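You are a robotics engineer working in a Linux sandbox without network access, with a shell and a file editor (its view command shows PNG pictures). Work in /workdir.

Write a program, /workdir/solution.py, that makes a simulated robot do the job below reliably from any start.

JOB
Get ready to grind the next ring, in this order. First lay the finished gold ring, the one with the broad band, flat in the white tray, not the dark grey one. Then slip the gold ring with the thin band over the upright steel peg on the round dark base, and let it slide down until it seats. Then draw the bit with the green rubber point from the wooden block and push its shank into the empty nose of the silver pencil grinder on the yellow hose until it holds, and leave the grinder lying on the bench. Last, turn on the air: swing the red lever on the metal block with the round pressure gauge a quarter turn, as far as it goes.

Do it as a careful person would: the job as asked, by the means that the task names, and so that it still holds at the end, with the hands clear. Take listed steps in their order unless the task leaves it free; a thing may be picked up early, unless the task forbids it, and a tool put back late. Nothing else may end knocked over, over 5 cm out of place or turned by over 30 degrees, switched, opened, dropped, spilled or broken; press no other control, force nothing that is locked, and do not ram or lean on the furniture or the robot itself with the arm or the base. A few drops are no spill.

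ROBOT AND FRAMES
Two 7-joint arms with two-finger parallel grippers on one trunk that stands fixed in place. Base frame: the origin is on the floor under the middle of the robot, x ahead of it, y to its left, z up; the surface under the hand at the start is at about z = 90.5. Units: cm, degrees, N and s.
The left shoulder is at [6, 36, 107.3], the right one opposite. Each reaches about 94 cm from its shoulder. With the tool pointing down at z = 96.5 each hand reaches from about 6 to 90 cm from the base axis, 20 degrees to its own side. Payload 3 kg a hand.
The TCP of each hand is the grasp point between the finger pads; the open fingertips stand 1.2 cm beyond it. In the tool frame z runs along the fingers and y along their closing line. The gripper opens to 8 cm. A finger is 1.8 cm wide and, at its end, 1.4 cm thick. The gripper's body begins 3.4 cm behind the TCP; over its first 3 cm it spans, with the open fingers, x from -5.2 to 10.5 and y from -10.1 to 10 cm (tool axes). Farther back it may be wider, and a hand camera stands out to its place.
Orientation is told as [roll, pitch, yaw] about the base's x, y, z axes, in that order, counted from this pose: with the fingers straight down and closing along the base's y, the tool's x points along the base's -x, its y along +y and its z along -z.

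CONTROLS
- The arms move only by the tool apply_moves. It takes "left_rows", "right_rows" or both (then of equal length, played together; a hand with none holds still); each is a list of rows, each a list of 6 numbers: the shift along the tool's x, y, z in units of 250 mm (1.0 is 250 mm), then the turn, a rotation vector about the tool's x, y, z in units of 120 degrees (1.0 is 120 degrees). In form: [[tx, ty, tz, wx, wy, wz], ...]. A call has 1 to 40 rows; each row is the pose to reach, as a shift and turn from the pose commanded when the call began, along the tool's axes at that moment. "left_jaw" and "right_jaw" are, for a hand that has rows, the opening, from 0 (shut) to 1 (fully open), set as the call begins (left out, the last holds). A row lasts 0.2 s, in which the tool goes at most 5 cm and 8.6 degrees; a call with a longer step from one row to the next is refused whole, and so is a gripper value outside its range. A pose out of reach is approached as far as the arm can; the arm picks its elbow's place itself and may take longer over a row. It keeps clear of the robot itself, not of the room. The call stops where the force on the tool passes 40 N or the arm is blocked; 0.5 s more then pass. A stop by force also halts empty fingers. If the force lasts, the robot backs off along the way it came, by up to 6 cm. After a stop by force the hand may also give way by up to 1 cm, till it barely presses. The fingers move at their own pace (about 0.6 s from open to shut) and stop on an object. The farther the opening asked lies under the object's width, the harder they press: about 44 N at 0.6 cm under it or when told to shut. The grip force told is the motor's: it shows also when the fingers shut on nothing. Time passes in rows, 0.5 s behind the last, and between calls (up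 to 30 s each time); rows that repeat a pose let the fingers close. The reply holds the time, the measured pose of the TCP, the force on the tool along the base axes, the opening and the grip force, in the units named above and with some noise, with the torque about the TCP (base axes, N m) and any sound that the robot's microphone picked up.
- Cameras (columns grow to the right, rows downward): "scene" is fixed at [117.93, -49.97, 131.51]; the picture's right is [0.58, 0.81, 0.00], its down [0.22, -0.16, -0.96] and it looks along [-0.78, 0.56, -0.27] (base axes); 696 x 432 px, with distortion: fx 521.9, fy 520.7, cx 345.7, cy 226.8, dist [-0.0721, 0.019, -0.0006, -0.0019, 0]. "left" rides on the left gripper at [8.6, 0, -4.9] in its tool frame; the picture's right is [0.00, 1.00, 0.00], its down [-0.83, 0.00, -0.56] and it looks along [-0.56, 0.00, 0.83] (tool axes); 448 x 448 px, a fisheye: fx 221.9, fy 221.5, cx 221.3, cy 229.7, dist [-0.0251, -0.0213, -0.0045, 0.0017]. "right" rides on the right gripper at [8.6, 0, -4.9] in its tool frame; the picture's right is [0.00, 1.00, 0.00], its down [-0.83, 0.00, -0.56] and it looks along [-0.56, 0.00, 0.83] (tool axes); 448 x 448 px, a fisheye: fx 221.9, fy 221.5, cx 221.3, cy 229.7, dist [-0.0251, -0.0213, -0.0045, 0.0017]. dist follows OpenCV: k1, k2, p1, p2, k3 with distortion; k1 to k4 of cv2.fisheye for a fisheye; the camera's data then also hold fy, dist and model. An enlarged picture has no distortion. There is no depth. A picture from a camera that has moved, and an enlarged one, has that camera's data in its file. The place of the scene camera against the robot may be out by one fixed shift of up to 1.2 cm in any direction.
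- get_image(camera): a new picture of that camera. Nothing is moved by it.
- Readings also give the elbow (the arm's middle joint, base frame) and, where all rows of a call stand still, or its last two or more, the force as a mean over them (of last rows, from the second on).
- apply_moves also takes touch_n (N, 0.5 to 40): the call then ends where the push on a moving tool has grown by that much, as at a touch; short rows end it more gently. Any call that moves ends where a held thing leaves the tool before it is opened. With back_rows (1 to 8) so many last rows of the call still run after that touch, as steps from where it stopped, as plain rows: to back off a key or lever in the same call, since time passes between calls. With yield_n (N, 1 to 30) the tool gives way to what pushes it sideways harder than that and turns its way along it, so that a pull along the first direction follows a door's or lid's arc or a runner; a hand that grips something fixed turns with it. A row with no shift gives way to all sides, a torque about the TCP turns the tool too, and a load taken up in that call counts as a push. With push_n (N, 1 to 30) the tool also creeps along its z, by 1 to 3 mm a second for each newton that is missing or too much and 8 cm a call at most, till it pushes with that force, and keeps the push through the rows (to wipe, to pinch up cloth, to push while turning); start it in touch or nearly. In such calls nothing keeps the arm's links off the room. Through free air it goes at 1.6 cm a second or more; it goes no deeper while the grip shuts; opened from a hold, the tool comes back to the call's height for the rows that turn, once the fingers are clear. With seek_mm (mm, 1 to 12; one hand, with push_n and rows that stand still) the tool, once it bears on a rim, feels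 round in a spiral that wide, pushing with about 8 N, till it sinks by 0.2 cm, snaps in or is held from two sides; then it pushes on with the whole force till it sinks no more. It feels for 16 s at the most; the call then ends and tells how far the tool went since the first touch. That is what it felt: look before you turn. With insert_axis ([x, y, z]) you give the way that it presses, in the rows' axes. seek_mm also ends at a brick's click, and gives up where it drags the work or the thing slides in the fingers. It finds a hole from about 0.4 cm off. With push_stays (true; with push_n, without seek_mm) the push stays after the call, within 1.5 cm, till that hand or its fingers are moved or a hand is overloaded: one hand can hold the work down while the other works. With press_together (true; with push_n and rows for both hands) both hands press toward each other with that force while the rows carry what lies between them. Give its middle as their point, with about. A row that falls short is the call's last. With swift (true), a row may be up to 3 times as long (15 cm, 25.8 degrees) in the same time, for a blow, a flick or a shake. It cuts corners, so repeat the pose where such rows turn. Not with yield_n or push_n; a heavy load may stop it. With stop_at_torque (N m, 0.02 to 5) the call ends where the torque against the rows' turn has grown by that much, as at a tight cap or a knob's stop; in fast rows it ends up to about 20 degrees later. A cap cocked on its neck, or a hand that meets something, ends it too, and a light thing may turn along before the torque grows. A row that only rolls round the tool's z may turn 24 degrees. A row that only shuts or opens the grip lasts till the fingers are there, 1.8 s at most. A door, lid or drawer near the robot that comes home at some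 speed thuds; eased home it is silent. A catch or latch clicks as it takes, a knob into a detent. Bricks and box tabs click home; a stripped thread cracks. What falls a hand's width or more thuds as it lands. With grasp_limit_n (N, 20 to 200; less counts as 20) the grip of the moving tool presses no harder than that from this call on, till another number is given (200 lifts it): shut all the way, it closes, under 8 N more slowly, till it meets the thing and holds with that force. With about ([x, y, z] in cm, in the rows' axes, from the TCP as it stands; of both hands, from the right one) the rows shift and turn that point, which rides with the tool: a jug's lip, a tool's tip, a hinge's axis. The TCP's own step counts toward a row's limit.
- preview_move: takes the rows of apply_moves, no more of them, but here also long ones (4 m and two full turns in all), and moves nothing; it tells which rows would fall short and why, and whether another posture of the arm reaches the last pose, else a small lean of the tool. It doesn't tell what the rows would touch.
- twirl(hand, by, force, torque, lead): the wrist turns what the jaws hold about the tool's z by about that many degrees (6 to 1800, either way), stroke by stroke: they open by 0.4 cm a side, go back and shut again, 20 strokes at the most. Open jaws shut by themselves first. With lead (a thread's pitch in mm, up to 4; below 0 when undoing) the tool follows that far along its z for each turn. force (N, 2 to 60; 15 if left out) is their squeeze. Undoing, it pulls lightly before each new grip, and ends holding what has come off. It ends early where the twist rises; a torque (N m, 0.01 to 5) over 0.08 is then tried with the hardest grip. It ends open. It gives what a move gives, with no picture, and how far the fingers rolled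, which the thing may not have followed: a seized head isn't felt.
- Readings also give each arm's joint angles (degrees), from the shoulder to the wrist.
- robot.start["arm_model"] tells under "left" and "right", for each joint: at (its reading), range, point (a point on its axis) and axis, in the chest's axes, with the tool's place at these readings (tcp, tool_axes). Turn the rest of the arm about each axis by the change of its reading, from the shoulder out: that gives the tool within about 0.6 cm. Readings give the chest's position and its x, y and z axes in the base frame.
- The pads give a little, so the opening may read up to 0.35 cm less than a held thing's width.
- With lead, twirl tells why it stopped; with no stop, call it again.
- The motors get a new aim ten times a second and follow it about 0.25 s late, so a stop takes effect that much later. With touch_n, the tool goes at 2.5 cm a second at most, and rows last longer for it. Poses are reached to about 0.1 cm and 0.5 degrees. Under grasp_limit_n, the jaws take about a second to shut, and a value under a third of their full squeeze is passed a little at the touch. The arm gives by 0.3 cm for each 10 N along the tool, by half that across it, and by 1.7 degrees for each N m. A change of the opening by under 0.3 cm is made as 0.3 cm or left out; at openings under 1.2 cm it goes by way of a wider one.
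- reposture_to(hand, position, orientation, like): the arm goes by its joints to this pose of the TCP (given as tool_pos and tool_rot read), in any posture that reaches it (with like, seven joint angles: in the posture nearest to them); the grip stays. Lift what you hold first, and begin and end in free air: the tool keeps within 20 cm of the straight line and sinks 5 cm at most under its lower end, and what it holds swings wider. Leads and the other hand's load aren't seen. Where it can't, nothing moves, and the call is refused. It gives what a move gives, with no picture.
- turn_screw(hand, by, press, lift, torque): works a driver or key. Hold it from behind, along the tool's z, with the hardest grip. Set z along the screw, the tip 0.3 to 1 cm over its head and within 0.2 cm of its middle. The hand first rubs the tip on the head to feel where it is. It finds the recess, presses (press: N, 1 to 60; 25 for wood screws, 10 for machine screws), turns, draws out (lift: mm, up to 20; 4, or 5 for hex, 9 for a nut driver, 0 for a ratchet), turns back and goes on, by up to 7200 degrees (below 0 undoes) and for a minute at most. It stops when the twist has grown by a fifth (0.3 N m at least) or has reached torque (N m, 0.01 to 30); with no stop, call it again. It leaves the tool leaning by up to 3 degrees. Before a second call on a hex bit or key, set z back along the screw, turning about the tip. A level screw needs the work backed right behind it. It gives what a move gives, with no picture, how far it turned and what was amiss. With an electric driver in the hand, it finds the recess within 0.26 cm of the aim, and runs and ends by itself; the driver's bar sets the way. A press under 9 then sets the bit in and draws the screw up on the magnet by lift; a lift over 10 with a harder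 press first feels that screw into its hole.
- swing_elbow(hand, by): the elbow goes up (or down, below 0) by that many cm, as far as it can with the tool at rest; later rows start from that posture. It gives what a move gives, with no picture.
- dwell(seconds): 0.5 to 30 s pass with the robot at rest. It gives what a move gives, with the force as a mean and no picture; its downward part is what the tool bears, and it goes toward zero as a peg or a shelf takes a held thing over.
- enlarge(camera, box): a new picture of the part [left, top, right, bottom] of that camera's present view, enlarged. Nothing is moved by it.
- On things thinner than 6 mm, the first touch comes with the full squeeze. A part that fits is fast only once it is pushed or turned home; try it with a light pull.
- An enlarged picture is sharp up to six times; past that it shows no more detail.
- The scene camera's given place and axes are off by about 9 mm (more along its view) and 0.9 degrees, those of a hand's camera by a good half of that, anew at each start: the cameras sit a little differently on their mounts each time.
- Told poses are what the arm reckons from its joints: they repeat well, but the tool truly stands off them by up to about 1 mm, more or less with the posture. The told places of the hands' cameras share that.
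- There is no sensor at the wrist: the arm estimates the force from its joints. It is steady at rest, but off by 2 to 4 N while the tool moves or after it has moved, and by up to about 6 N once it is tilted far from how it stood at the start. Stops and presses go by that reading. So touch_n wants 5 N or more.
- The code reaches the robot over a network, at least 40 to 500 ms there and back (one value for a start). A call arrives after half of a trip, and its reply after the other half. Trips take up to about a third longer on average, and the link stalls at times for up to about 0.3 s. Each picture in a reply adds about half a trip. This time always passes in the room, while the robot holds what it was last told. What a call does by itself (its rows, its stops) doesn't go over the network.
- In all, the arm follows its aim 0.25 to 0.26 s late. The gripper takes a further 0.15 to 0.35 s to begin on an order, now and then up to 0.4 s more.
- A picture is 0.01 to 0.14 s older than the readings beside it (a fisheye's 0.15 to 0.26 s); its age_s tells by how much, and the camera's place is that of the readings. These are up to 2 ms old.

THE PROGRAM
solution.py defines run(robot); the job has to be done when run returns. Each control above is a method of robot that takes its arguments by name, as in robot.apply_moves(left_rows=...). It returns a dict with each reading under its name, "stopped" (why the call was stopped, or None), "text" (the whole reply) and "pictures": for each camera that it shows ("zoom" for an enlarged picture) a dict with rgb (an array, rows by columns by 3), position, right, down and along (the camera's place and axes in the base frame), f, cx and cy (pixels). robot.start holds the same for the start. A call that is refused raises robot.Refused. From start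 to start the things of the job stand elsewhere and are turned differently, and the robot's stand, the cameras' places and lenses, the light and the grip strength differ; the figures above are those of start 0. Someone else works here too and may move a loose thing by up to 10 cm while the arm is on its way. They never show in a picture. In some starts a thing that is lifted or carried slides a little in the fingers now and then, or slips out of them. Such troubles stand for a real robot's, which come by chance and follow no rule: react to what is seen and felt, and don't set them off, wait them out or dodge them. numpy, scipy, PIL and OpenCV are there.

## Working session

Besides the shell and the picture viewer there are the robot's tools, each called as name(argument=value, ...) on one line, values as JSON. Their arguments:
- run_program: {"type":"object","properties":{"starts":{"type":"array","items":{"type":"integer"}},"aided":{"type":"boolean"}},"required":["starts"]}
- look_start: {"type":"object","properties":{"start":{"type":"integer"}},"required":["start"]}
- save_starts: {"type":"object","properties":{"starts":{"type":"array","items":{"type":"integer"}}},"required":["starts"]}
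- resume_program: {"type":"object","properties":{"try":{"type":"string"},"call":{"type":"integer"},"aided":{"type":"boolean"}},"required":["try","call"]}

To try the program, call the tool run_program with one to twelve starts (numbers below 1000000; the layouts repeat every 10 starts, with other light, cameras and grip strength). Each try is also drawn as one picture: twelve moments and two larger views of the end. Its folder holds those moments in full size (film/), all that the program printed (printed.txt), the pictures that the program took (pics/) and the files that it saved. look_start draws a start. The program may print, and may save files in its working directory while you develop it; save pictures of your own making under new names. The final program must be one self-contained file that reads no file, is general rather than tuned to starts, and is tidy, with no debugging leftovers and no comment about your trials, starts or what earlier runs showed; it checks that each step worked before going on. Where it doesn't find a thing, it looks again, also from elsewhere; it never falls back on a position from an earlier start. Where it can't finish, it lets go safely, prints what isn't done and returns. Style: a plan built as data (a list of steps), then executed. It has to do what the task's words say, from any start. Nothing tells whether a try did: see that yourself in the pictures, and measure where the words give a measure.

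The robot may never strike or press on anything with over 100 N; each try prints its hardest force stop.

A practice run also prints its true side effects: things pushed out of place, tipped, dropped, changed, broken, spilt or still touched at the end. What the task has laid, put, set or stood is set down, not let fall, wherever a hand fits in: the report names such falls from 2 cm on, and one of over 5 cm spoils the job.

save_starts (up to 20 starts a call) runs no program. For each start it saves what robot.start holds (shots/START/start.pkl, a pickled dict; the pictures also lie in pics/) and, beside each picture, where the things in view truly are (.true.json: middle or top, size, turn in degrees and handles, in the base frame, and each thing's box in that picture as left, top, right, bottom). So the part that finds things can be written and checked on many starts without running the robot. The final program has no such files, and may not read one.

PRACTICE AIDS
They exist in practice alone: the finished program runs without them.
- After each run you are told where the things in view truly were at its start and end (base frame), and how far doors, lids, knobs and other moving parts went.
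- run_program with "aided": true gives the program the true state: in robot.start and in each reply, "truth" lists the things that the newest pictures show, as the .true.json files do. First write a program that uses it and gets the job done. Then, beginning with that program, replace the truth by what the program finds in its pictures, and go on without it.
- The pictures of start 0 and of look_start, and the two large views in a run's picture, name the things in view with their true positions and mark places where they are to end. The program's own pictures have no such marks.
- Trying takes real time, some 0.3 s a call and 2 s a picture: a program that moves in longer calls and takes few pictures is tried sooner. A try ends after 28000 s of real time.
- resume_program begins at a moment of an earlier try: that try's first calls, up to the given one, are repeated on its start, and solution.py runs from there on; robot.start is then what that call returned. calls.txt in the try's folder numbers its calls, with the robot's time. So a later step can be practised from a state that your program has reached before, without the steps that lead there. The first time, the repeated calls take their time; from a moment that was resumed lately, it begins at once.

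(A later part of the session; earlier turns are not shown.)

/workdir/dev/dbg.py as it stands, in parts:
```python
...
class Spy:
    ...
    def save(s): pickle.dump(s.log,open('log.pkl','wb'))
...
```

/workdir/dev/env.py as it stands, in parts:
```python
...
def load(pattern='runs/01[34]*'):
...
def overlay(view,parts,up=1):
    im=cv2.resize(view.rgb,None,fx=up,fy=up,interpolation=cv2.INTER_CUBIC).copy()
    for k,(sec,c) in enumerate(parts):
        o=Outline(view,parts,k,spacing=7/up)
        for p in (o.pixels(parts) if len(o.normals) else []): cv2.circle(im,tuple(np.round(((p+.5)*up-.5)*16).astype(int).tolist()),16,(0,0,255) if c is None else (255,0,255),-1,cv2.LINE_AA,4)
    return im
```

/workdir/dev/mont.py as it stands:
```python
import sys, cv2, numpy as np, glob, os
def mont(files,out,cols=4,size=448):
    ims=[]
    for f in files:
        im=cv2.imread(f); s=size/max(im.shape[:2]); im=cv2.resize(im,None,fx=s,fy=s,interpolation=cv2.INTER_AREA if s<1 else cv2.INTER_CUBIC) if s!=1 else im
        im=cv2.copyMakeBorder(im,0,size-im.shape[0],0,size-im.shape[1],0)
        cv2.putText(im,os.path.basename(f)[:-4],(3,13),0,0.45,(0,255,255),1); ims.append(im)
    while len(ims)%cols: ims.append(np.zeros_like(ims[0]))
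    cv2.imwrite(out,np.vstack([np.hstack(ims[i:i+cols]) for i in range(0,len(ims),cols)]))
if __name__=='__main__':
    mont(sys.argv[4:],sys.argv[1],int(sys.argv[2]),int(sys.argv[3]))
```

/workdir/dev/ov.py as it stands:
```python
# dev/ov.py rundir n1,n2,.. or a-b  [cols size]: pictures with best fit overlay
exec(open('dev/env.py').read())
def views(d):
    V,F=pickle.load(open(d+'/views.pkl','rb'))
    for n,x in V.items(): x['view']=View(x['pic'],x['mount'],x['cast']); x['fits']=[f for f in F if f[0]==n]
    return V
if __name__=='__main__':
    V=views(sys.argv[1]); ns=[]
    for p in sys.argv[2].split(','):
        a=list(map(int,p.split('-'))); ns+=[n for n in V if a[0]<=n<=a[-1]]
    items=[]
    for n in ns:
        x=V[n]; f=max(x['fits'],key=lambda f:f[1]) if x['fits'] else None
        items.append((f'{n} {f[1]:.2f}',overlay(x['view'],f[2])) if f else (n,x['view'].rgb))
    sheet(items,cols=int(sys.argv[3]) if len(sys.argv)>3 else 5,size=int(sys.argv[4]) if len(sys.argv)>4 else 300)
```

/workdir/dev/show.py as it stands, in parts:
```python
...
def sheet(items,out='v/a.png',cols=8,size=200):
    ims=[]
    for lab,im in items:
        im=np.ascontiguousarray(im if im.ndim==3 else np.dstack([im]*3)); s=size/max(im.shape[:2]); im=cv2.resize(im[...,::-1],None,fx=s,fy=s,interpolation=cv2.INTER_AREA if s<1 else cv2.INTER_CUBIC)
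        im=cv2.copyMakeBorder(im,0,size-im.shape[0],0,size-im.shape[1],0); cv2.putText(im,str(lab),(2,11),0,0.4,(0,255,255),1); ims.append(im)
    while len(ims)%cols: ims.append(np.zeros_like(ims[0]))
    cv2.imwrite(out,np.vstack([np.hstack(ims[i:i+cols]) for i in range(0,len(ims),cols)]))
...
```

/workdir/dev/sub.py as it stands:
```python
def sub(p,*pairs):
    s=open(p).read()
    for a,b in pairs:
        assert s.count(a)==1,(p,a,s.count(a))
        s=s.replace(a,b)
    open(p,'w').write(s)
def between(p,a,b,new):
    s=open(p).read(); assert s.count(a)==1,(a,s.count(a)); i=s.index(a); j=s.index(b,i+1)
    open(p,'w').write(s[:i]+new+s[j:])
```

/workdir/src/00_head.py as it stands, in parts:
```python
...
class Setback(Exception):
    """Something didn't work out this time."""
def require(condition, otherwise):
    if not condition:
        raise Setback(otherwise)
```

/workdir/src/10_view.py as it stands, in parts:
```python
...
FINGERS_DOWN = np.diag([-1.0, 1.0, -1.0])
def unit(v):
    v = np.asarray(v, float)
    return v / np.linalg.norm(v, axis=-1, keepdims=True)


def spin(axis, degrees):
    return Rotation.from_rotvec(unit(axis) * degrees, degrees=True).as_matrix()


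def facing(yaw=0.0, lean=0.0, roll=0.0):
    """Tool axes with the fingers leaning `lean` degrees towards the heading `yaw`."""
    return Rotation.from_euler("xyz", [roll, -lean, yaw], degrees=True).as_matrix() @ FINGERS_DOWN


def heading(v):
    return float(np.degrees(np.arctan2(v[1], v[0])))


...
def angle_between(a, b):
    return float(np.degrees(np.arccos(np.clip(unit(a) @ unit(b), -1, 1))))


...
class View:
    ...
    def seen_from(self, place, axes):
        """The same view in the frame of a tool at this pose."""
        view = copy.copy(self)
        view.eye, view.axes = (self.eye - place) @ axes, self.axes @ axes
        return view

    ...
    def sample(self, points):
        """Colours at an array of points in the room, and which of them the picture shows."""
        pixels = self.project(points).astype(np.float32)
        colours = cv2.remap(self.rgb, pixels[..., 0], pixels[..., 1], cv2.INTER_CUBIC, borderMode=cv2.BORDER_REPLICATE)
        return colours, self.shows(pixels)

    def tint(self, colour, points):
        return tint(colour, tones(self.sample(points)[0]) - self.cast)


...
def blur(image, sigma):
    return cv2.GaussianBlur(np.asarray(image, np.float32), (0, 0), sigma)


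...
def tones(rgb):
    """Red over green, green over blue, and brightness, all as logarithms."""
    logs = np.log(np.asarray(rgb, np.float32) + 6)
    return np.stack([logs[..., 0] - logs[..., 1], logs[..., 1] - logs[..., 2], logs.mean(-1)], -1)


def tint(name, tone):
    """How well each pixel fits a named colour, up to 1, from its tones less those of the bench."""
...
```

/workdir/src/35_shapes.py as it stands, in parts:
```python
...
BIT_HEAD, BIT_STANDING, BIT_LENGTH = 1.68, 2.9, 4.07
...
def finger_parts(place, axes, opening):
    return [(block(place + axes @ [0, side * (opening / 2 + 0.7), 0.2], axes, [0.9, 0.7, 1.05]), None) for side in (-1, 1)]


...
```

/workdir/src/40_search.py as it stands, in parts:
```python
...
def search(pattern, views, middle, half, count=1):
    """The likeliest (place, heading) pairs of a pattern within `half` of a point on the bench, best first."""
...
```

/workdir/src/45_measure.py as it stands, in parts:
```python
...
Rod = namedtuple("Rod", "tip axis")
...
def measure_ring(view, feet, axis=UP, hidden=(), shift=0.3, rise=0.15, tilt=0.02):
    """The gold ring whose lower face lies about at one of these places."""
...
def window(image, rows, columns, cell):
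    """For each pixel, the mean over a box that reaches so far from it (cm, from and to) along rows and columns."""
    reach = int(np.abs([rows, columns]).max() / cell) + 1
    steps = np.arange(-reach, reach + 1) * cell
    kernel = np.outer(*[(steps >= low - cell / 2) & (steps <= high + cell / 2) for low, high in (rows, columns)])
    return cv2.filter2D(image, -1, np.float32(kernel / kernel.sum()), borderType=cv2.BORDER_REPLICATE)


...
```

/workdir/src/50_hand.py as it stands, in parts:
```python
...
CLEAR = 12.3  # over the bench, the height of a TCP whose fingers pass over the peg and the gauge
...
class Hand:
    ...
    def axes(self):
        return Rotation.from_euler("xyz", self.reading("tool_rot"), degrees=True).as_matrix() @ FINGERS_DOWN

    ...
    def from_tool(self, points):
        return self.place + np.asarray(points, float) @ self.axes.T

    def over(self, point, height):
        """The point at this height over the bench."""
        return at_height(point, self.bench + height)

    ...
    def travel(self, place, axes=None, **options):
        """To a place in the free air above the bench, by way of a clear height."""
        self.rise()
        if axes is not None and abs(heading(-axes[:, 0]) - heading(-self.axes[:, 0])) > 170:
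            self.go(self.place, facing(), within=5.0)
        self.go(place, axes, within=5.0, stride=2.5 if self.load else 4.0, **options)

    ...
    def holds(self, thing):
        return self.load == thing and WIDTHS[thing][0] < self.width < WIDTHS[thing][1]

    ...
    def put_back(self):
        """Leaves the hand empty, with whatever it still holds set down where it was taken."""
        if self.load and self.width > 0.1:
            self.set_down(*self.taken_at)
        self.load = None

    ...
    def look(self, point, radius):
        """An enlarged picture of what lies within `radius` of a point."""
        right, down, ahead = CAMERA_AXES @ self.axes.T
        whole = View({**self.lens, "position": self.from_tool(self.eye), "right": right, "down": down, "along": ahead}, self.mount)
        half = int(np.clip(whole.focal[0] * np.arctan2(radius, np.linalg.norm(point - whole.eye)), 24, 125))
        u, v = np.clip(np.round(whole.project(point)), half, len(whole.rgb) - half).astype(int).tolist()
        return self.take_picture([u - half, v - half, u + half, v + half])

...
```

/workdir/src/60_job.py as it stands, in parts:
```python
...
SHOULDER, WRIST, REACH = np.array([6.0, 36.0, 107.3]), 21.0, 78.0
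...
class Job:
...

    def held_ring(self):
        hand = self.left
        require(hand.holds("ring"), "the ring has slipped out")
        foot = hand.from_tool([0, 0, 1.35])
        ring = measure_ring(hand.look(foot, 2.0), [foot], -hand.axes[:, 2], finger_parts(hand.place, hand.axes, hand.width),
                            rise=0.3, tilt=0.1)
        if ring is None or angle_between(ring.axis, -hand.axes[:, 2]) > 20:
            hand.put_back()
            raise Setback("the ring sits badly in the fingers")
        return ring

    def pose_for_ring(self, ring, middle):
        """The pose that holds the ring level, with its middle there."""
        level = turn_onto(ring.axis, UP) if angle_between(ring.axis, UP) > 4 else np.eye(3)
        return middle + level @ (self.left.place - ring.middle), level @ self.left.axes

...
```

View /workdir/v/a.png

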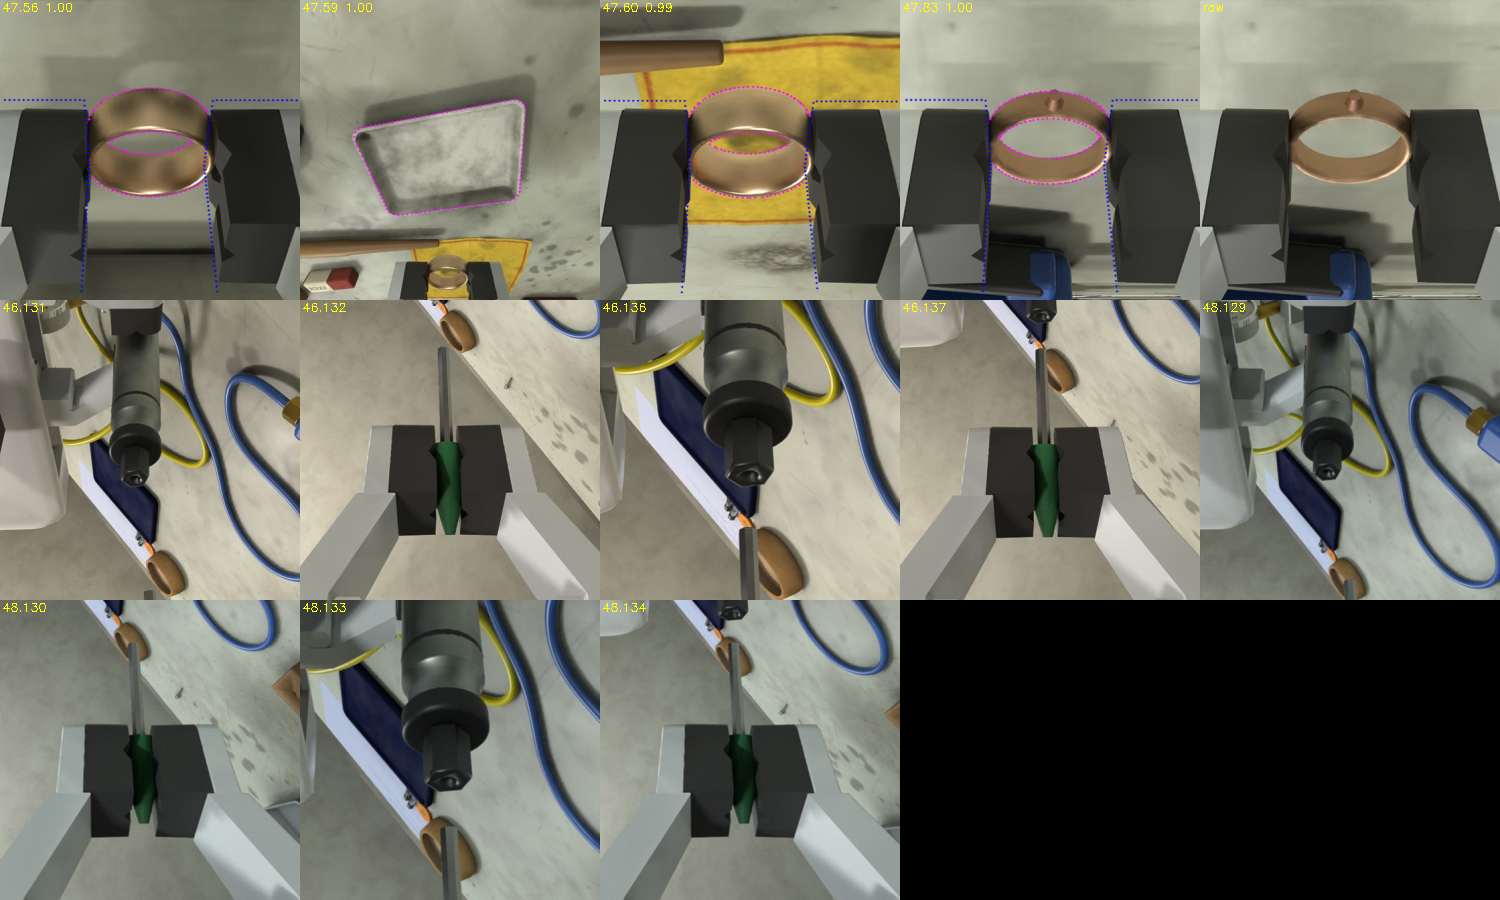

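```bash
cd /workdir && python3 - <<'EOF'
exec(open('dev/ov.py').read().split("if __name__")[0])
items=[]
V=views('runs/022_start47')
for n,x in V.items():
    if x['fits'] and x['width']<2.3 and x['view'].fisheye is None and x['fits'][-1][1]<.6:
        f=x['fits'][-1]; items+=[(f'47.{n} {f[1]:.2f}',overlay(x['view'],f[2])),('gold',np.uint8(255*np.dstack([tint('gold',tones(x['view'].rgb)-x['view'].cast)]*3)))]
print(x['cast'])
sheet(items[:4],cols=4,size=360)
EOF
```

```text
[0.   0.13 5.12]
```

View /workdir/v/a.png

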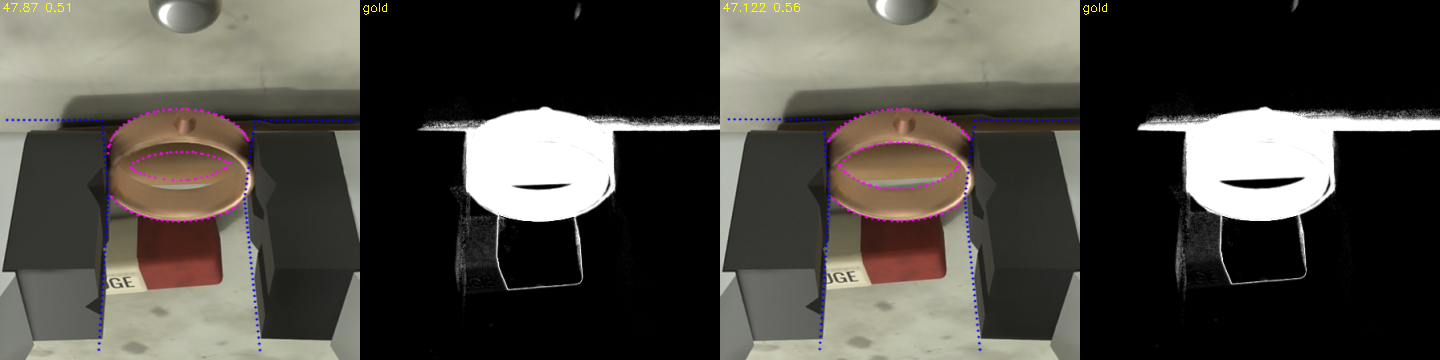

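```bash
cd /workdir && python3 - <<'EOF'
exec(open('dev/sub.py').read())
between('src/60_job.py','    def held_ring(self):','    def pose_for_ring','''    def held_ring(self):
        """The ring in the fingers. Where it doesn't stand out from what is behind it, the hand turns and looks again."""
        hand = self.left
        for turn in (0, 45, -45):
            if turn:
                hand.travel(hand.over(hand.place, CLEAR), facing(heading(hand.place - SHOULDER) + turn))
            require(hand.holds("ring"), "the ring has slipped out")
            foot, fingers = hand.from_tool([0, 0, 1.35]), finger_parts(hand.place, hand.axes, hand.width)
            ring = measure_ring(hand.look(foot, 2.0), [foot], -hand.axes[:, 2], fingers, rise=0.3, tilt=0.1)
            if ring and angle_between(ring.axis, -hand.axes[:, 2]) < 20:
                return ring
        hand.put_back()
        raise Setback("the ring sits badly in the fingers")

''')
EOF
for d in runs/015* runs/016* runs/022*; do echo -n "${d: -2} "; grep -E "measure_held_bit|seek_mm" $d/dbg.txt | sed -E 's/.*measure_held_bit //; s/.*seek_mm.*snap t.*/SNAP/; s/.*seek_mm.*/MISS/; s/ +/ /g; s/ 0\. / /' | tr '\n' ' '; echo; done
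```

```text
30 ([-0.26 0.07 -0.62] [0.37 0.93]) ([-0.26 0.07 -0.62] [0.37 0.93]) SNAP 
31 
32 ([-0.19 0.09 -0.73] [0.35 0.94]) ([-0.14 0.09 -0.75] [0.35 0.94]) SNAP 
33 ([-0.23 0.04 -0.69] [0.36 0.93]) ([-0.16 0.03 -0.72] [0.35 0.94]) SNAP 
34 ([-0.25 0.01 -0.64] [0.37 0.93]) ([-0.23 0.02 -0.65] [0.38 0.93]) SNAP 
35 ([-0.22 0.04 -0.66] [0.36 0.93]) ([-0.25 0.02 -0.66] [0.36 0.93]) SNAP 
36 ([-0.3 -0. -0.58] [0.38 0.93]) ([-0.33 -0. -0.57] [0.38 0.92]) SNAP 
37 ([-0.27 0.03 -0.66] [0.39 0.92]) ([-0.3 0.04 -0.65] [0.39 0.92]) SNAP 
38 ([-0.3 -0.01 -0.59] [0.39 0.92]) ([-0.3 -0.01 -0.56] [0.39 0.92]) SNAP 
39 ([-0.35 0.01 -0.65] [0.38 0.93]) ([-0.33 0.04 -0.66] [0.38 0.93]) SNAP 
46 ([-0.05 0.06 -0.75] [0.33 0.94]) ([-0.05 0.35 -0.75] [0.33 0.95]) MISS ([-0.1 0.04 -0.76] [0.38 0.93]) None None ([-0.1 0.04 -0.77] [0.38 0.92]) MISS ([-0.15 0.03 -0.74] [0.39 0.92]) None ([-0.21 0.37 -0.71] [0.34 0.94]) ([-0.23 0.4 -0.71] [0.37 0.93]) SNAP 
47 
48 None ([-0.18 -0.05 -0.55] [0.43 0.9 ]) MISS None None None None None SNAP 
49 ([-0.21 -0.51] [0.38 0. 0.92]) ([-0.14 -0.55] [0.37 0. 0.93]) SNAP 
50 ([-0.31 0.02 -0.65] [0.38 0.92]) ([-0.26 0.01 -0.69] [0.38 0.93]) SNAP 
51 ([-0.28 -0.01 -0.39] [0.41 0.91]) ([-0.27 -0. -0.4 ] [0.41 0.91]) SNAP 
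52 ([-0.34 0.08 -0.58] [0.39 0.92]) ([-0.33 0.08 -0.6 ] [0.39 0.92]) SNAP 
53 ([-0.3 0.03 -0.62] [0.39 0.92]) ([-0.29 0.03 -0.62] [0.38 0.93]) SNAP 
```

```bash
cd /workdir && python3 - <<'EOF'
exec(open('dev/env.py').read())
D=load('runs/014_start2[1-3]')
for s,sh in D.items(): print(s,[(x['id'],x['tag'],x['side'][0]) for x in sh[-26:]]); break
EOF
sed -n 1,3p runs/022_start46/calls.txt; sed -n 128,143p runs/022_start46/calls.txt | cut -c1-150
```

```text
21 [('21.49', 'grinder_fish', 'r'), ('21.50', 'grinder_lo', 'r'), ('21.51', 'grinder_fish', 'r'), ('21.52', 'grinder_hand', 'r'), ('21.53', 'grinder_up', 'r'), ('21.54', 'grinder_hand', 'r'), ('21.55', 'nose', 'l'), ('21.56', 'bit_hand', 'l'), ('21.57', 'nose_fish', 'l'), ('21.58', 'nose', 'l'), ('21.59', 'bit_hand', 'l'), ('21.60', 'nose', 'l'), ('21.61', 'bit_hand', 'l'), ('21.62', 'nose', 'l'), ('21.63', 'bit_hand', 'l'), ('21.64', 'nose', 'l'), ('21.65', 'nose_touch', 'l'), ('21.66', 'nose_in', 'l'), ('21.67', 'nose_done', 'l'), ('21.68', 'grinder_done', 'r'), ('21.69', 'lever', 'r'), ('21.70', 'lever_fish', 'r'), ('21.71', 'lever', 'r'), ('21.72', 'lever', 'r'), ('21.73', 'lever_done', 'r'), ('21.74', 'lever_done', 'r')]
1 2.2 s apply_moves
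2 5.1 s apply_moves
3 5.2 s enlarge
128 210.2 s apply_moves
129 212.7 s apply_moves
130 214.3 s apply_moves
131 214.4 s enlarge
132 216.1 s enlarge
133 217.4 s apply_moves
134 218.5 s apply_moves
135 219.8 s apply_moves
136 219.9 s enlarge
137 220.4 s enlarge
138 221.6 s apply_moves
139 222.6 s apply_moves
140 223.7 s apply_moves
141 227.0 s apply_moves
142 242.7 s apply_moves
143 244.3 s apply_moves
```

```bash
cd /workdir && cat > dev/x_rlook.py <<'EOF'


def _plan(robot):
    from PIL import Image
    def pics(tag):
        Image.fromarray(robot.get_image(camera='right')['pictures']['right']['rgb']).save(f'{tag}_r.png')
        Image.fromarray(robot.enlarge(camera='right',box=[181,335,261,415])['pictures']['zoom']['rgb']).save(f'{tag}_z.png')
    pics('a')
    robot.apply_moves(left_rows=[[-0.31*1.5/25,0,-0.95*1.5/25,0,0,0]]*2); pics('b')
    robot.apply_moves(left_rows=[[-0.31*2/25,0,-0.95*2/25,0,0,0]]*2); pics('c')
def run(robot): _plan(robot)
EOF
cat src/[0-9]*.py dev/x_rlook.py > solution.py
```

```text
(no output)
```

resume_program(try="022_start46", call=140)

```text
start 46: the program ran to its end; ended at 228 s after 8 calls; force stops 0; side effects: rubber bit tipped; grinder was pushed out of place; grinder is still touched; rubber bit is still touched; picture: runs/023_start46/film.png
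truly, at the start (base frame, cm): broad cast ring middle [46.5, 23.2, 90.8], turned 10.0 degrees; white ring tray top [46.1, 33.8, 90.8], turned -8.0 degrees; rough ring middle [45.7, -5.8, 90.7], turned 51.0 degrees; steel ring peg top [44.6, 5.2, 94.4], turned 47.0 degrees; pencil air grinder middle [62.5, -5.2, 91.5], turned 80.0 degrees; red air cock middle [69.0, -28.7, 96.7], turned to 0.0 degrees (shut 0.0, open 90.0); wooden ring stick middle [66.8, 31.0, 91.6], turned 94.0 degrees; white ring tray middle [46.1, 33.8, 91.3], turned -8.0 degrees; red rouge bar middle [75.0, 24.0, 91.6], turned 100.0 degrees; white felt bob middle [81.0, 15.0, 93.5], turned 90.0 degrees; blow gun trigger middle [67.2, 3.7, 91.4], turned to -0.0 degrees (shut 0.0, open 14.0); steel ring peg middle [44.6, 5.2, 94.7], turned 47.0 degrees; blue blow gun middle [69.6, 6.5, 91.4], turned 90.0 degrees; green rubber point middle [81.1, 9.1, 93.6], turned 90.0 degrees; wooden bit block middle [81.0, 12.0, 91.5], turned 90.0 degrees; yellow polishing cloth middle [75.2, 45.3, 90.6], its own corners [[84.0, 36.8, 90.6], [83.6, 53.6, 90.7], [66.9, 53.4, 90.8], [67.2, 36.7, 90.6]], 100% lying open
truly, at the end (base frame, cm): broad cast ring middle [46.0, 33.7, 91.2], turned 0.0 degrees; white ring tray top [46.1, 33.8, 90.8], turned -8.0 degrees; rough ring middle [44.7, 5.2, 95.4], turned -18.0 degrees; steel ring peg top [44.6, 5.2, 94.4], turned 47.0 degrees; pencil air grinder middle [61.2, -3.4, 102.2], turned 110.0 degrees; red air cock middle [69.0, -28.7, 96.7], turned to 0.0 degrees (shut 0.0, open 90.0); green rubber point middle [61.2, 7.5, 110.5], turned 120.0 degrees; knurled throttle collar middle [61.2, -5.3, 100.9], turned to 0.1 degrees (shut 0.0, open 90.0); blow gun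 trigger middle [67.2, 3.7, 91.4], turned to -0.0 degrees (shut 0.0, open 14.0); blue blow gun middle [69.6, 6.5, 91.4], turned 90.0 degrees; blue blow gun hose middle [76.8, -4.8, 91.0]; steel ring peg middle [44.6, 5.2, 94.7], turned 47.0 degrees; yellow grinder hose middle [77.6, -17.3, 93.7]; white felt bob middle [81.0, 15.2, 93.5], turned 90.0 degrees; wooden bit block middle [81.1, 12.3, 91.5], turned 90.0 degrees; red rouge bar middle [75.0, 24.0, 91.6], turned 100.0 degrees
truly, parts that move: red air cock turns from 0 (shut) to 90 (open) degrees: 0 at the start, 0 to 0 on the way, 0 at the end; blow gun trigger turns from 0 (shut) to 14 (open) degrees: -0 at the start, -0 to -0 on the way, -0 at the end; vice jaw slides from 0 (shut) to 80 (open) mm: -0 at the start, -0 to -0 on the way, -0 at the end; vice screw bar turns from 0 (shut) to 200 (open) degrees: -0 at the start, -0 to -0 on the way, -0 at the end; cotton polishing mop turns from 0 (shut) to 360 (open) degrees: 0 at the start, 0 to 0 on the way, 0 at the end; knurled throttle collar turns from 0 (shut) to 90 (open) degrees: 0 at the start, 0 to 0.1 on the way, 0.1 at the end; press ram slides from 0 (shut) to 42 (open) mm: 0 at the start, 0 to 0 on the way, 0 at the end
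```

```bash
cd /workdir && python3 dev/mont.py v/a.png 4 400 runs/023_start46/a_r.png runs/023_start46/a_z.png runs/023_start46/b_z.png runs/023_start46/c_z.png
```

```text
(no output)
```

View /workdir/v/a.png

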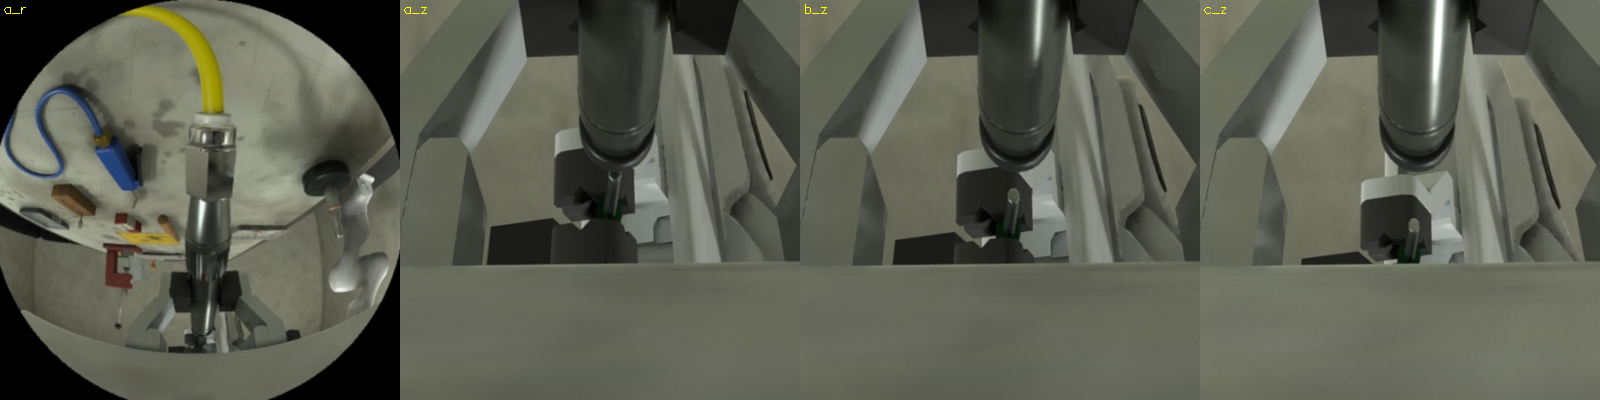

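```bash
cd /workdir && cat > dev/t_align.py <<'EOF'
exec(open('dev/ov.py').read().split("if __name__")[0])
import re
def nums(s): return np.array([float(x) for x in re.findall(r'-?\d+\.\d*|-?\d+',s)])
def pose(l):
    m=re.search(r'\} (\[[^]]*\]) (\[[^]]*\])',l); return nums(m[1]),Rotation.from_euler('xyz',nums(m[2]),degrees=True).as_matrix()@FINGERS_DOWN
for d in sorted(glob.glob(sys.argv[1])):
    if not os.path.exists(d+'/dbg.txt'): continue
    L=open(d+'/dbg.txt').read().split('\n'); i=[k for k,l in enumerate(L) if 'seek_mm' in l and ' snap t' in l]
    if not i: continue
    i=i[-1]; V=views(d)
    j=max(k for k in range(i) if 'measure_bit (' in L[k]); b=nums(L[j].split('measure_bit')[1])
    t=next(k for k in range(j,i) if "'left_jaw': 0.0" in L[k]); p,A=pose(L[t]); prior=Rod((b[:3]-p)@A,unit(b[3:]@A))
    k=next(k for k in range(i,len(L)) if 'measure_nose' in L[k]); n=nums(L[k].split('measure_nose')[1]); p,A=pose(L[i]); N=Rod((n[:3]-p)@A,unit(n[3:]@A))
    ms=[nums(l.split('measure_held_bit')[1]) for l in L[j:i] if 'measure_held_bit (' in l]; m=Rod(ms[-1][:3],unit(ms[-1][3:]))
    def off(r): v=N.tip-r.tip; v=v-r.axis*(v@r.axis); return np.array([v@np.cross([0,1,0],r.axis),v[1]])
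    r=max(k for k in range(i) if re.match(r'\d+ R ',L[k])); pr,Ar=pose(L[r]); ns=[nums(l.split('measure_nose')[1]) for l in L[r:i] if 'measure_nose (' in l]
    print(d[-2:],'prior',prior.tip,f'{np.degrees(np.arctan2(prior.axis[0],prior.axis[2])):.1f}','off prior',off(prior),'off meas',off(m),'nose slant %.1f'%np.degrees(np.arctan2(-N.axis[0],-N.axis[2])),'nose y in R',np.array([((x[:3]-pr)@Ar)[1] for x in ns[:3]]))
EOF
python3 dev/t_align.py 'runs/0[12][562]_*'
```

```text
Traceback (most recent call last):
  File "/workdir/dev/t_align.py", line 10, in <module>
    i=i[-1]; V=views(d)
               ~~~~~^^^
  File "<string>", line 4, in views
FileNotFoundError: [Errno 2] No such file or directory: 'runs/012_start0/views.pkl'
```

```bash
cd /workdir && sed -i 's/; V=views(d)$//' dev/t_align.py && for g in 'runs/01[56]_*' 'runs/022_*'; do python3 dev/t_align.py "$g"; done
```

```text
30 prior [-0.29  0.01 -0.63] 23.1 off prior [-0.06  0.3 ] off meas [-0.    0.02] nose slant 22.7 nose y in R [-0.11 -0.02]
32 prior [-0.25  0.03 -0.69] 22.6 off prior [0.07 0.27] off meas [0.06 0.  ] nose slant 21.7 nose y in R [-0.23 -0.06]
33 prior [-0.34  0.01 -0.65] 24.2 off prior [-0.05  0.25] off meas [-0.04  0.04] nose slant 22.0 nose y in R [-0.13  0.03]
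34 prior [-0.27  0.07 -0.63] 22.8 off prior [0.02 0.21] off meas [0.01 0.04] nose slant 23.6 nose y in R [-0.31 -0.14]
35 prior [-0.22  0.09 -0.72] 22.2 off prior [-0.11  0.14] off meas [-0.01 -0.01] nose slant 21.9 nose y in R [-0.34 -0.17]
36 prior [-0.24  0.11 -0.67] 22.2 off prior [-0.11  0.11] off meas [-0.    0.01] nose slant 22.5 nose y in R [-0.19 -0.06]
37 prior [-0.31  0.01 -0.68] 22.5 off prior [0.04 0.26] off meas [0.02 0.03] nose slant 23.3 nose y in R [-0.33 -0.2 ]
38 prior [-0.31  0.12 -0.66] 22.7 off prior [-0.04  0.11] off meas [-0.02  0.03] nose slant 23.3 nose y in R [-0.14  0.02]
39 prior [-0.32  0.04 -0.6 ] 23.6 off prior [-0.09  0.17] off meas [-0.03 -0.03] nose slant 24.5 nose y in R [-0.05  0.06]
46 prior [-0.22  0.01 -0.72] 22.8 off prior [0.24 0.27] off meas [ 0.32 -0.34] nose slant 16.2 nose y in R [-0.18 -0.22 -0.22]
48 prior [-0.29  0.08 -0.72] 23.3 off prior [-0.13  0.16] off meas [-0.28  0.07] nose slant 26.7 nose y in R [0.04 0.02 0.05]
49 prior [-0.19  0.03 -0.68] 23.3 off prior [-0.04  0.19] off meas [0.05 0.03] nose slant 23.6 nose y in R [0.03 0.17]
50 prior [-0.31  0.08 -0.69] 24.2 off prior [-0.02  0.21] off meas [0.04 0.05] nose slant 23.2 nose y in R [-0.19 -0.08]
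51 prior [-0.31  0.09 -0.7 ] 24.4 off prior [-0.08  0.1 ] off meas [ 0.02 -0.02] nose slant 24.5 nose y in R [0.05 0.22]
52 prior [-0.33  0.02 -0.64] 23.9 off prior [0.02 0.22] off meas [ 0.08 -0.  ] nose slant 24.0 nose y in R [-0.12 -0.02]
53 prior [-0.27  0.1  -0.68] 22.7 off prior [-0.05  0.1 ] off meas [ 0.02 -0.01] nose slant 21.9 nose y in R [-0.37 -0.23]
```

```bash
cd /workdir && cat > dev/t_bit.py <<'EOF'
exec(open('dev/ov.py').read().split("if __name__")[0])
import re
def bitviews(pats):
    out=[]
    for d in sorted(sum((glob.glob(p) for p in pats),[])):
        if not os.path.exists(d+'/views.pkl'): continue
        L=open(d+'/dbg.txt').read().split('\n'); V=None
        for k,l in enumerate(L):
            if 'measure_held_bit' in l:
                V=V or views(d); n=int(L[k-1].split()[0]); x=V[n]
                out.append((f'{d[-2:]}.{n}',x['view'].seen_from(x['place'],x['axes']),l.split('bit')[1]))
    return out
NOM=Rod(np.array([-0.28,0,-0.68]),spin([0,1,0],23)[:,2])
def strip_of(view,bit=NOM,cell=0.0125):
    lengths,widths=np.arange(-0.6,5.0,cell),np.arange(-0.6,0.6,cell)
    return view.sample(bit.tip+lengths[::-1,None,None]*bit.axis+widths[:,None]*[0,1,0])[0]
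if __name__=='__main__':
    B=bitviews(sys.argv[1:]); pickle.dump(B and None,open('/dev/null','wb'))
    ims=[]
    for n,v,r in B:
        im=np.uint8(255*(strip_of(v)/255.)**.7).copy(); cv2.putText(im,n,(2,440),0,.45,(255,255,0)); ims.append(im)
    while len(ims)%16: ims.append(ims[0]*0)
    from PIL import Image
    Image.fromarray(np.vstack([np.hstack(ims[i:i+16]) for i in range(0,len(ims),16)])).save('v/a.png')
EOF
python3 dev/t_bit.py 'runs/022_*'
```

```text
(no output)
```

View /workdir/v/a.png

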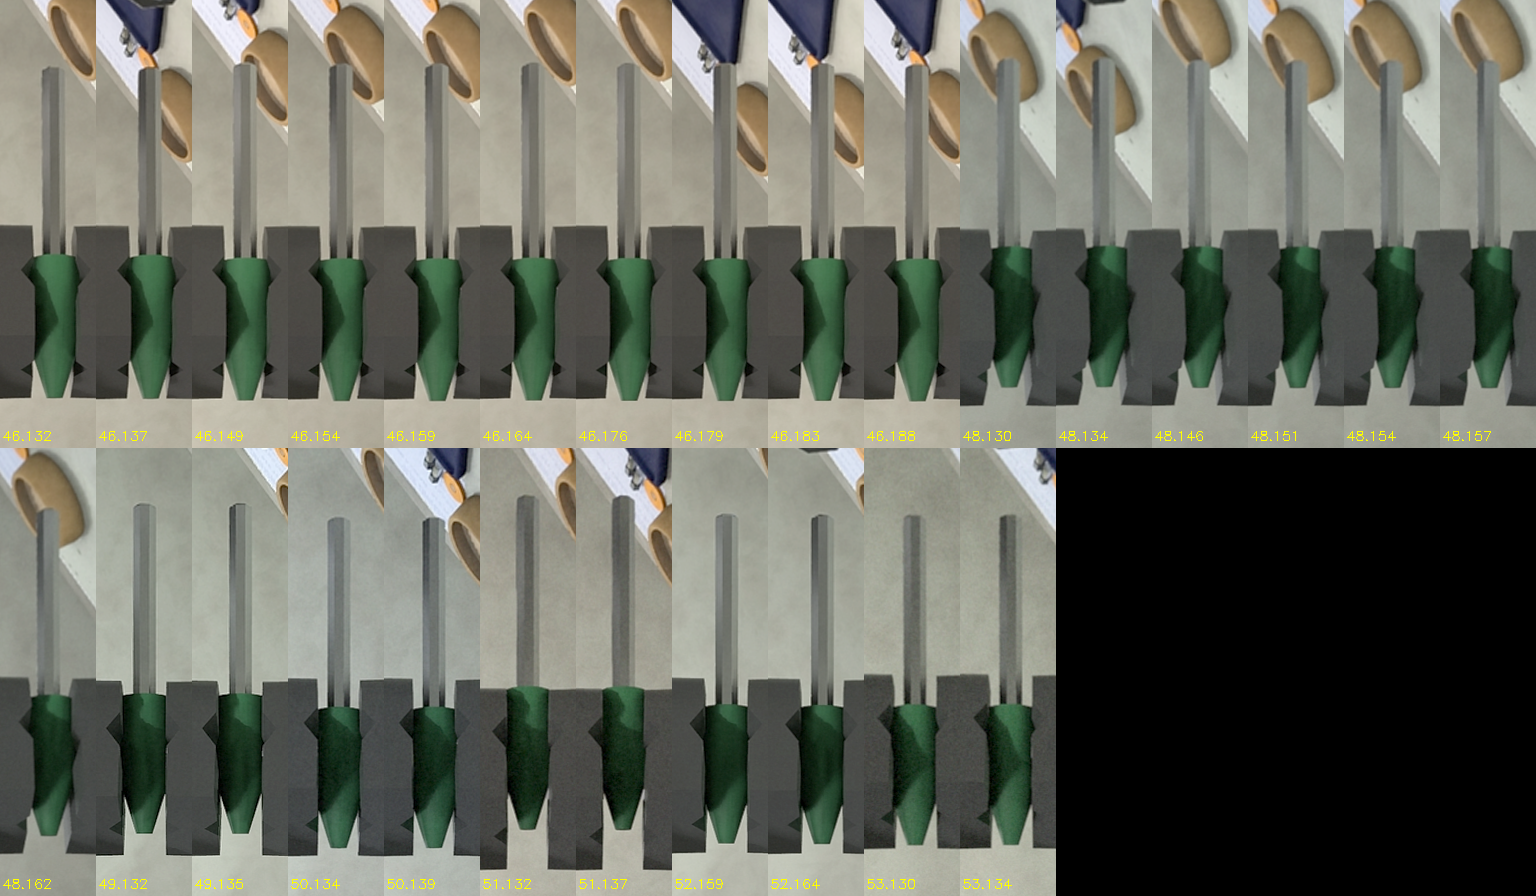

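```bash
cd /workdir && cat > dev/t_bit2.py <<'EOF'
exec(open('dev/t_bit.py').read().split("if __name__=='__main__':\n    B=")[0])
def marks(view,bit):
    cell, sideways = 0.0125, np.array([0.0, 1.0, 0.0])
    lengths, widths = np.arange(-1.2, 5.6, cell), np.arange(-0.5, 0.5, cell)
    strip = bit.tip + lengths[:, None, None] * bit.axis + widths[:, None] * sideways
    def mean(image, rows, columns=(0, 0)): return window(image, rows, columns, cell)
    green = view.tint("green", strip)
    step = mean(green, (0, 0.15), (-0.05, 0.05)) - mean(green, (-0.15, 0), (-0.05, 0.05))
    scores = [mean(green, (0.2, 1.4), (-0.2, 0.2)) - mean(green, (-0.8, -0.1), (-0.1, 0.1)) + step,
              mean(green, (-1.0, -0.2), (-0.3, 0.3)) - step]
    point, shoulder = (np.unravel_index(s.argmax(), s.shape) for s in scores)
    slopes = np.linalg.norm(np.gradient(blur(tones(view.sample(strip)[0]), 1.5), axis=(0, 1)), axis=-1)
    ends, sides = np.log1p(np.minimum(slopes,CAP) / 0.01)
    flanks = mean(sides, (0.3, 2.0), (-0.15, -0.13)) + mean(sides, (0.3, 2.0), (0.13, 0.15)) - 2*mean(sides,(0.3,2.0),(0.2,0.25))*0.5- 2*mean(sides,(0.3,2.0),(-0.25,-0.2))*0.5
    column = (flanks[shoulder[0]] - 10*np.maximum(np.abs(widths - widths[shoulder[1]])-0.1,0)).argmax()
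    edge = mean(ends, (0, 0), (-0.1, 0.1))[:, column]
    before = np.array([edge[max(k-60,0):max(k-7,1)].max() for k in range(len(edge))])
    score = np.where(np.abs(lengths - lengths[point[0]] - BIT_LENGTH) < 0.45, edge - before, -9)
    return lengths[point[0]],lengths[shoulder[0]],lengths[score.argmax()],widths[shoulder[1]],widths[column],score.max(),edge[score.argmax()],min(s.max() for s in scores)
CAP=0.06
ims=[]
for n,v,r in bitviews(sys.argv[1:]):
    p,s,e,ys,y,sc,ed,g=marks(v,NOM); print(n,f'p{p:.2f} s-p {s-p:.2f} e-p {e-p:.2f} ys {ys:.2f} y {y:.2f} score {sc:.2f} edge {ed:.2f} g {g:.2f}')
EOF
python3 dev/t_bit2.py 'runs/01[56]_*' 'runs/022_*'
```

```text
30.131 p0.06 s-p 1.74 e-p 4.10 ys 0.03 y 0.06 score 1.40 edge 1.90 g 1.74
30.135 p0.06 s-p 1.72 e-p 4.10 ys 0.05 y 0.08 score 1.28 edge 1.81 g 1.75
32.131 p-0.03 s-p 1.79 e-p 4.10 ys 0.10 y 0.10 score 1.23 edge 1.68 g 1.80
32.135 p-0.00 s-p 1.77 e-p 4.10 ys 0.10 y 0.09 score 1.43 edge 1.95 g 1.78
33.127 p-0.00 s-p 1.77 e-p 4.11 ys 0.05 y 0.04 score 1.39 edge 1.91 g 1.73
33.131 p-0.00 s-p 1.79 e-p 4.10 ys 0.04 y 0.03 score 1.36 edge 1.95 g 1.75
34.131 p0.05 s-p 1.74 e-p 4.11 ys 0.03 y 0.01 score 1.32 edge 1.80 g 1.78
34.136 p0.05 s-p 1.74 e-p 4.11 ys 0.01 y 0.01 score 1.31 edge 1.84 g 1.78
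35.130 p0.04 s-p 1.74 e-p 4.10 ys 0.05 y 0.04 score 1.26 edge 1.86 g 1.71
35.135 p0.02 s-p 1.74 e-p 4.10 ys 0.04 y 0.03 score 1.03 edge 1.79 g 1.70
36.129 p0.07 s-p 1.76 e-p 4.10 ys 0.00 y 0.00 score 1.36 edge 1.83 g 1.76
36.134 p0.06 s-p 1.76 e-p 4.09 ys 0.01 y 0.01 score 1.41 edge 1.95 g 1.75
37.131 p0.02 s-p 1.74 e-p 4.12 ys 0.04 y 0.04 score 1.49 edge 1.78 g 1.78
37.136 p0.02 s-p 1.72 e-p 4.12 ys 0.04 y 0.04 score 1.52 edge 1.88 g 1.77
38.129 p0.06 s-p 1.76 e-p 4.12 ys -0.02 y -0.01 score 1.00 edge 1.50 g 1.69
38.134 p0.07 s-p 1.77 e-p 4.14 ys 0.00 y -0.01 score 1.23 edge 1.76 g 1.73
39.131 p-0.00 s-p 1.72 e-p 4.07 ys 0.00 y 0.01 score 1.57 edge 1.87 g 1.73
39.136 p-0.00 s-p 1.72 e-p 4.09 ys 0.04 y 0.04 score 1.47 edge 1.83 g 1.73
46.132 p0.02 s-p 1.79 e-p 4.11 ys 0.09 y 0.06 score 1.35 edge 1.86 g 1.76
46.137 p0.01 s-p 1.80 e-p 4.12 ys 0.08 y 0.08 score 1.50 edge 1.94 g 1.77
46.149 p-0.00 s-p 1.77 e-p 4.20 ys 0.08 y 0.06 score 1.63 edge 1.95 g 1.75
46.154 p-0.01 s-p 1.77 e-p 4.20 ys 0.08 y 0.06 score 1.50 edge 1.94 g 1.75
46.159 p-0.01 s-p 1.77 e-p 4.21 ys 0.08 y 0.06 score 1.53 edge 1.94 g 1.76
46.164 p-0.00 s-p 1.77 e-p 4.20 ys 0.08 y 0.06 score 1.42 edge 1.87 g 1.75
46.176 p-0.01 s-p 1.77 e-p 4.20 ys 0.06 y 0.06 score 1.59 edge 1.92 g 1.76
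46.179 p-0.01 s-p 1.77 e-p 4.21 ys 0.08 y 0.06 score 1.53 edge 1.94 g 1.76
46.183 p-0.01 s-p 1.77 e-p 4.20 ys 0.09 y 0.08 score 1.47 edge 1.92 g 1.76
46.188 p-0.01 s-p 1.77 e-p 4.17 ys 0.08 y 0.06 score 1.44 edge 1.95 g 1.77
48.130 p0.16 s-p 1.75 e-p 4.09 ys 0.03 y 0.00 score 1.51 edge 1.94 g 1.71
48.134 p0.16 s-p 1.76 e-p 4.09 ys 0.05 y -0.01 score 1.50 edge 1.92 g 1.72
48.146 p0.16 s-p 1.75 e-p 4.07 ys 0.03 y -0.01 score 1.47 edge 1.93 g 1.72
48.151 p0.15 s-p 1.76 e-p 4.07 ys 0.06 y 0.01 score 1.57 edge 1.94 g 1.72
48.154 p0.15 s-p 1.76 e-p 4.07 ys 0.05 y -0.01 score 1.38 edge 1.95 g 1.72
48.157 p0.15 s-p 1.76 e-p 4.09 ys 0.08 y 0.00 score 1.37 edge 1.81 g 1.72
48.162 p0.15 s-p 1.76 e-p 4.07 ys 0.05 y 0.00 score 1.51 edge 1.94 g 1.72
49.132 p0.17 s-p 1.75 e-p 4.11 ys -0.01 y 0.00 score 1.52 edge 1.91 g 1.74
49.135 p0.17 s-p 1.75 e-p 4.12 ys -0.04 y 0.00 score 1.31 edge 1.77 g 1.76
50.134 p-0.00 s-p 1.76 e-p 4.11 ys 0.03 y 0.04 score 1.33 edge 1.86 g 1.75
50.139 p-0.00 s-p 1.76 e-p 4.10 ys 0.03 y 0.03 score 1.27 edge 1.95 g 1.73
51.132 p0.24 s-p 1.77 e-p 4.15 ys -0.04 y -0.01 score 1.15 edge 1.94 g 1.71
51.137 p0.22 s-p 1.79 e-p 4.14 ys -0.05 y -0.01 score 1.31 edge 1.95 g 1.72
52.159 p0.06 s-p 1.72 e-p 4.10 ys 0.08 y 0.08 score 1.59 edge 1.94 g 1.75
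52.164 p0.05 s-p 1.72 e-p 4.10 ys 0.08 y 0.08 score 1.45 edge 1.87 g 1.74
53.130 p0.04 s-p 1.75 e-p 4.11 ys 0.04 y 0.03 score 1.05 edge 1.89 g 1.73
53.134 p0.04 s-p 1.75 e-p 4.11 ys 0.04 y 0.03 score 1.05 edge 1.88 g 1.74
```

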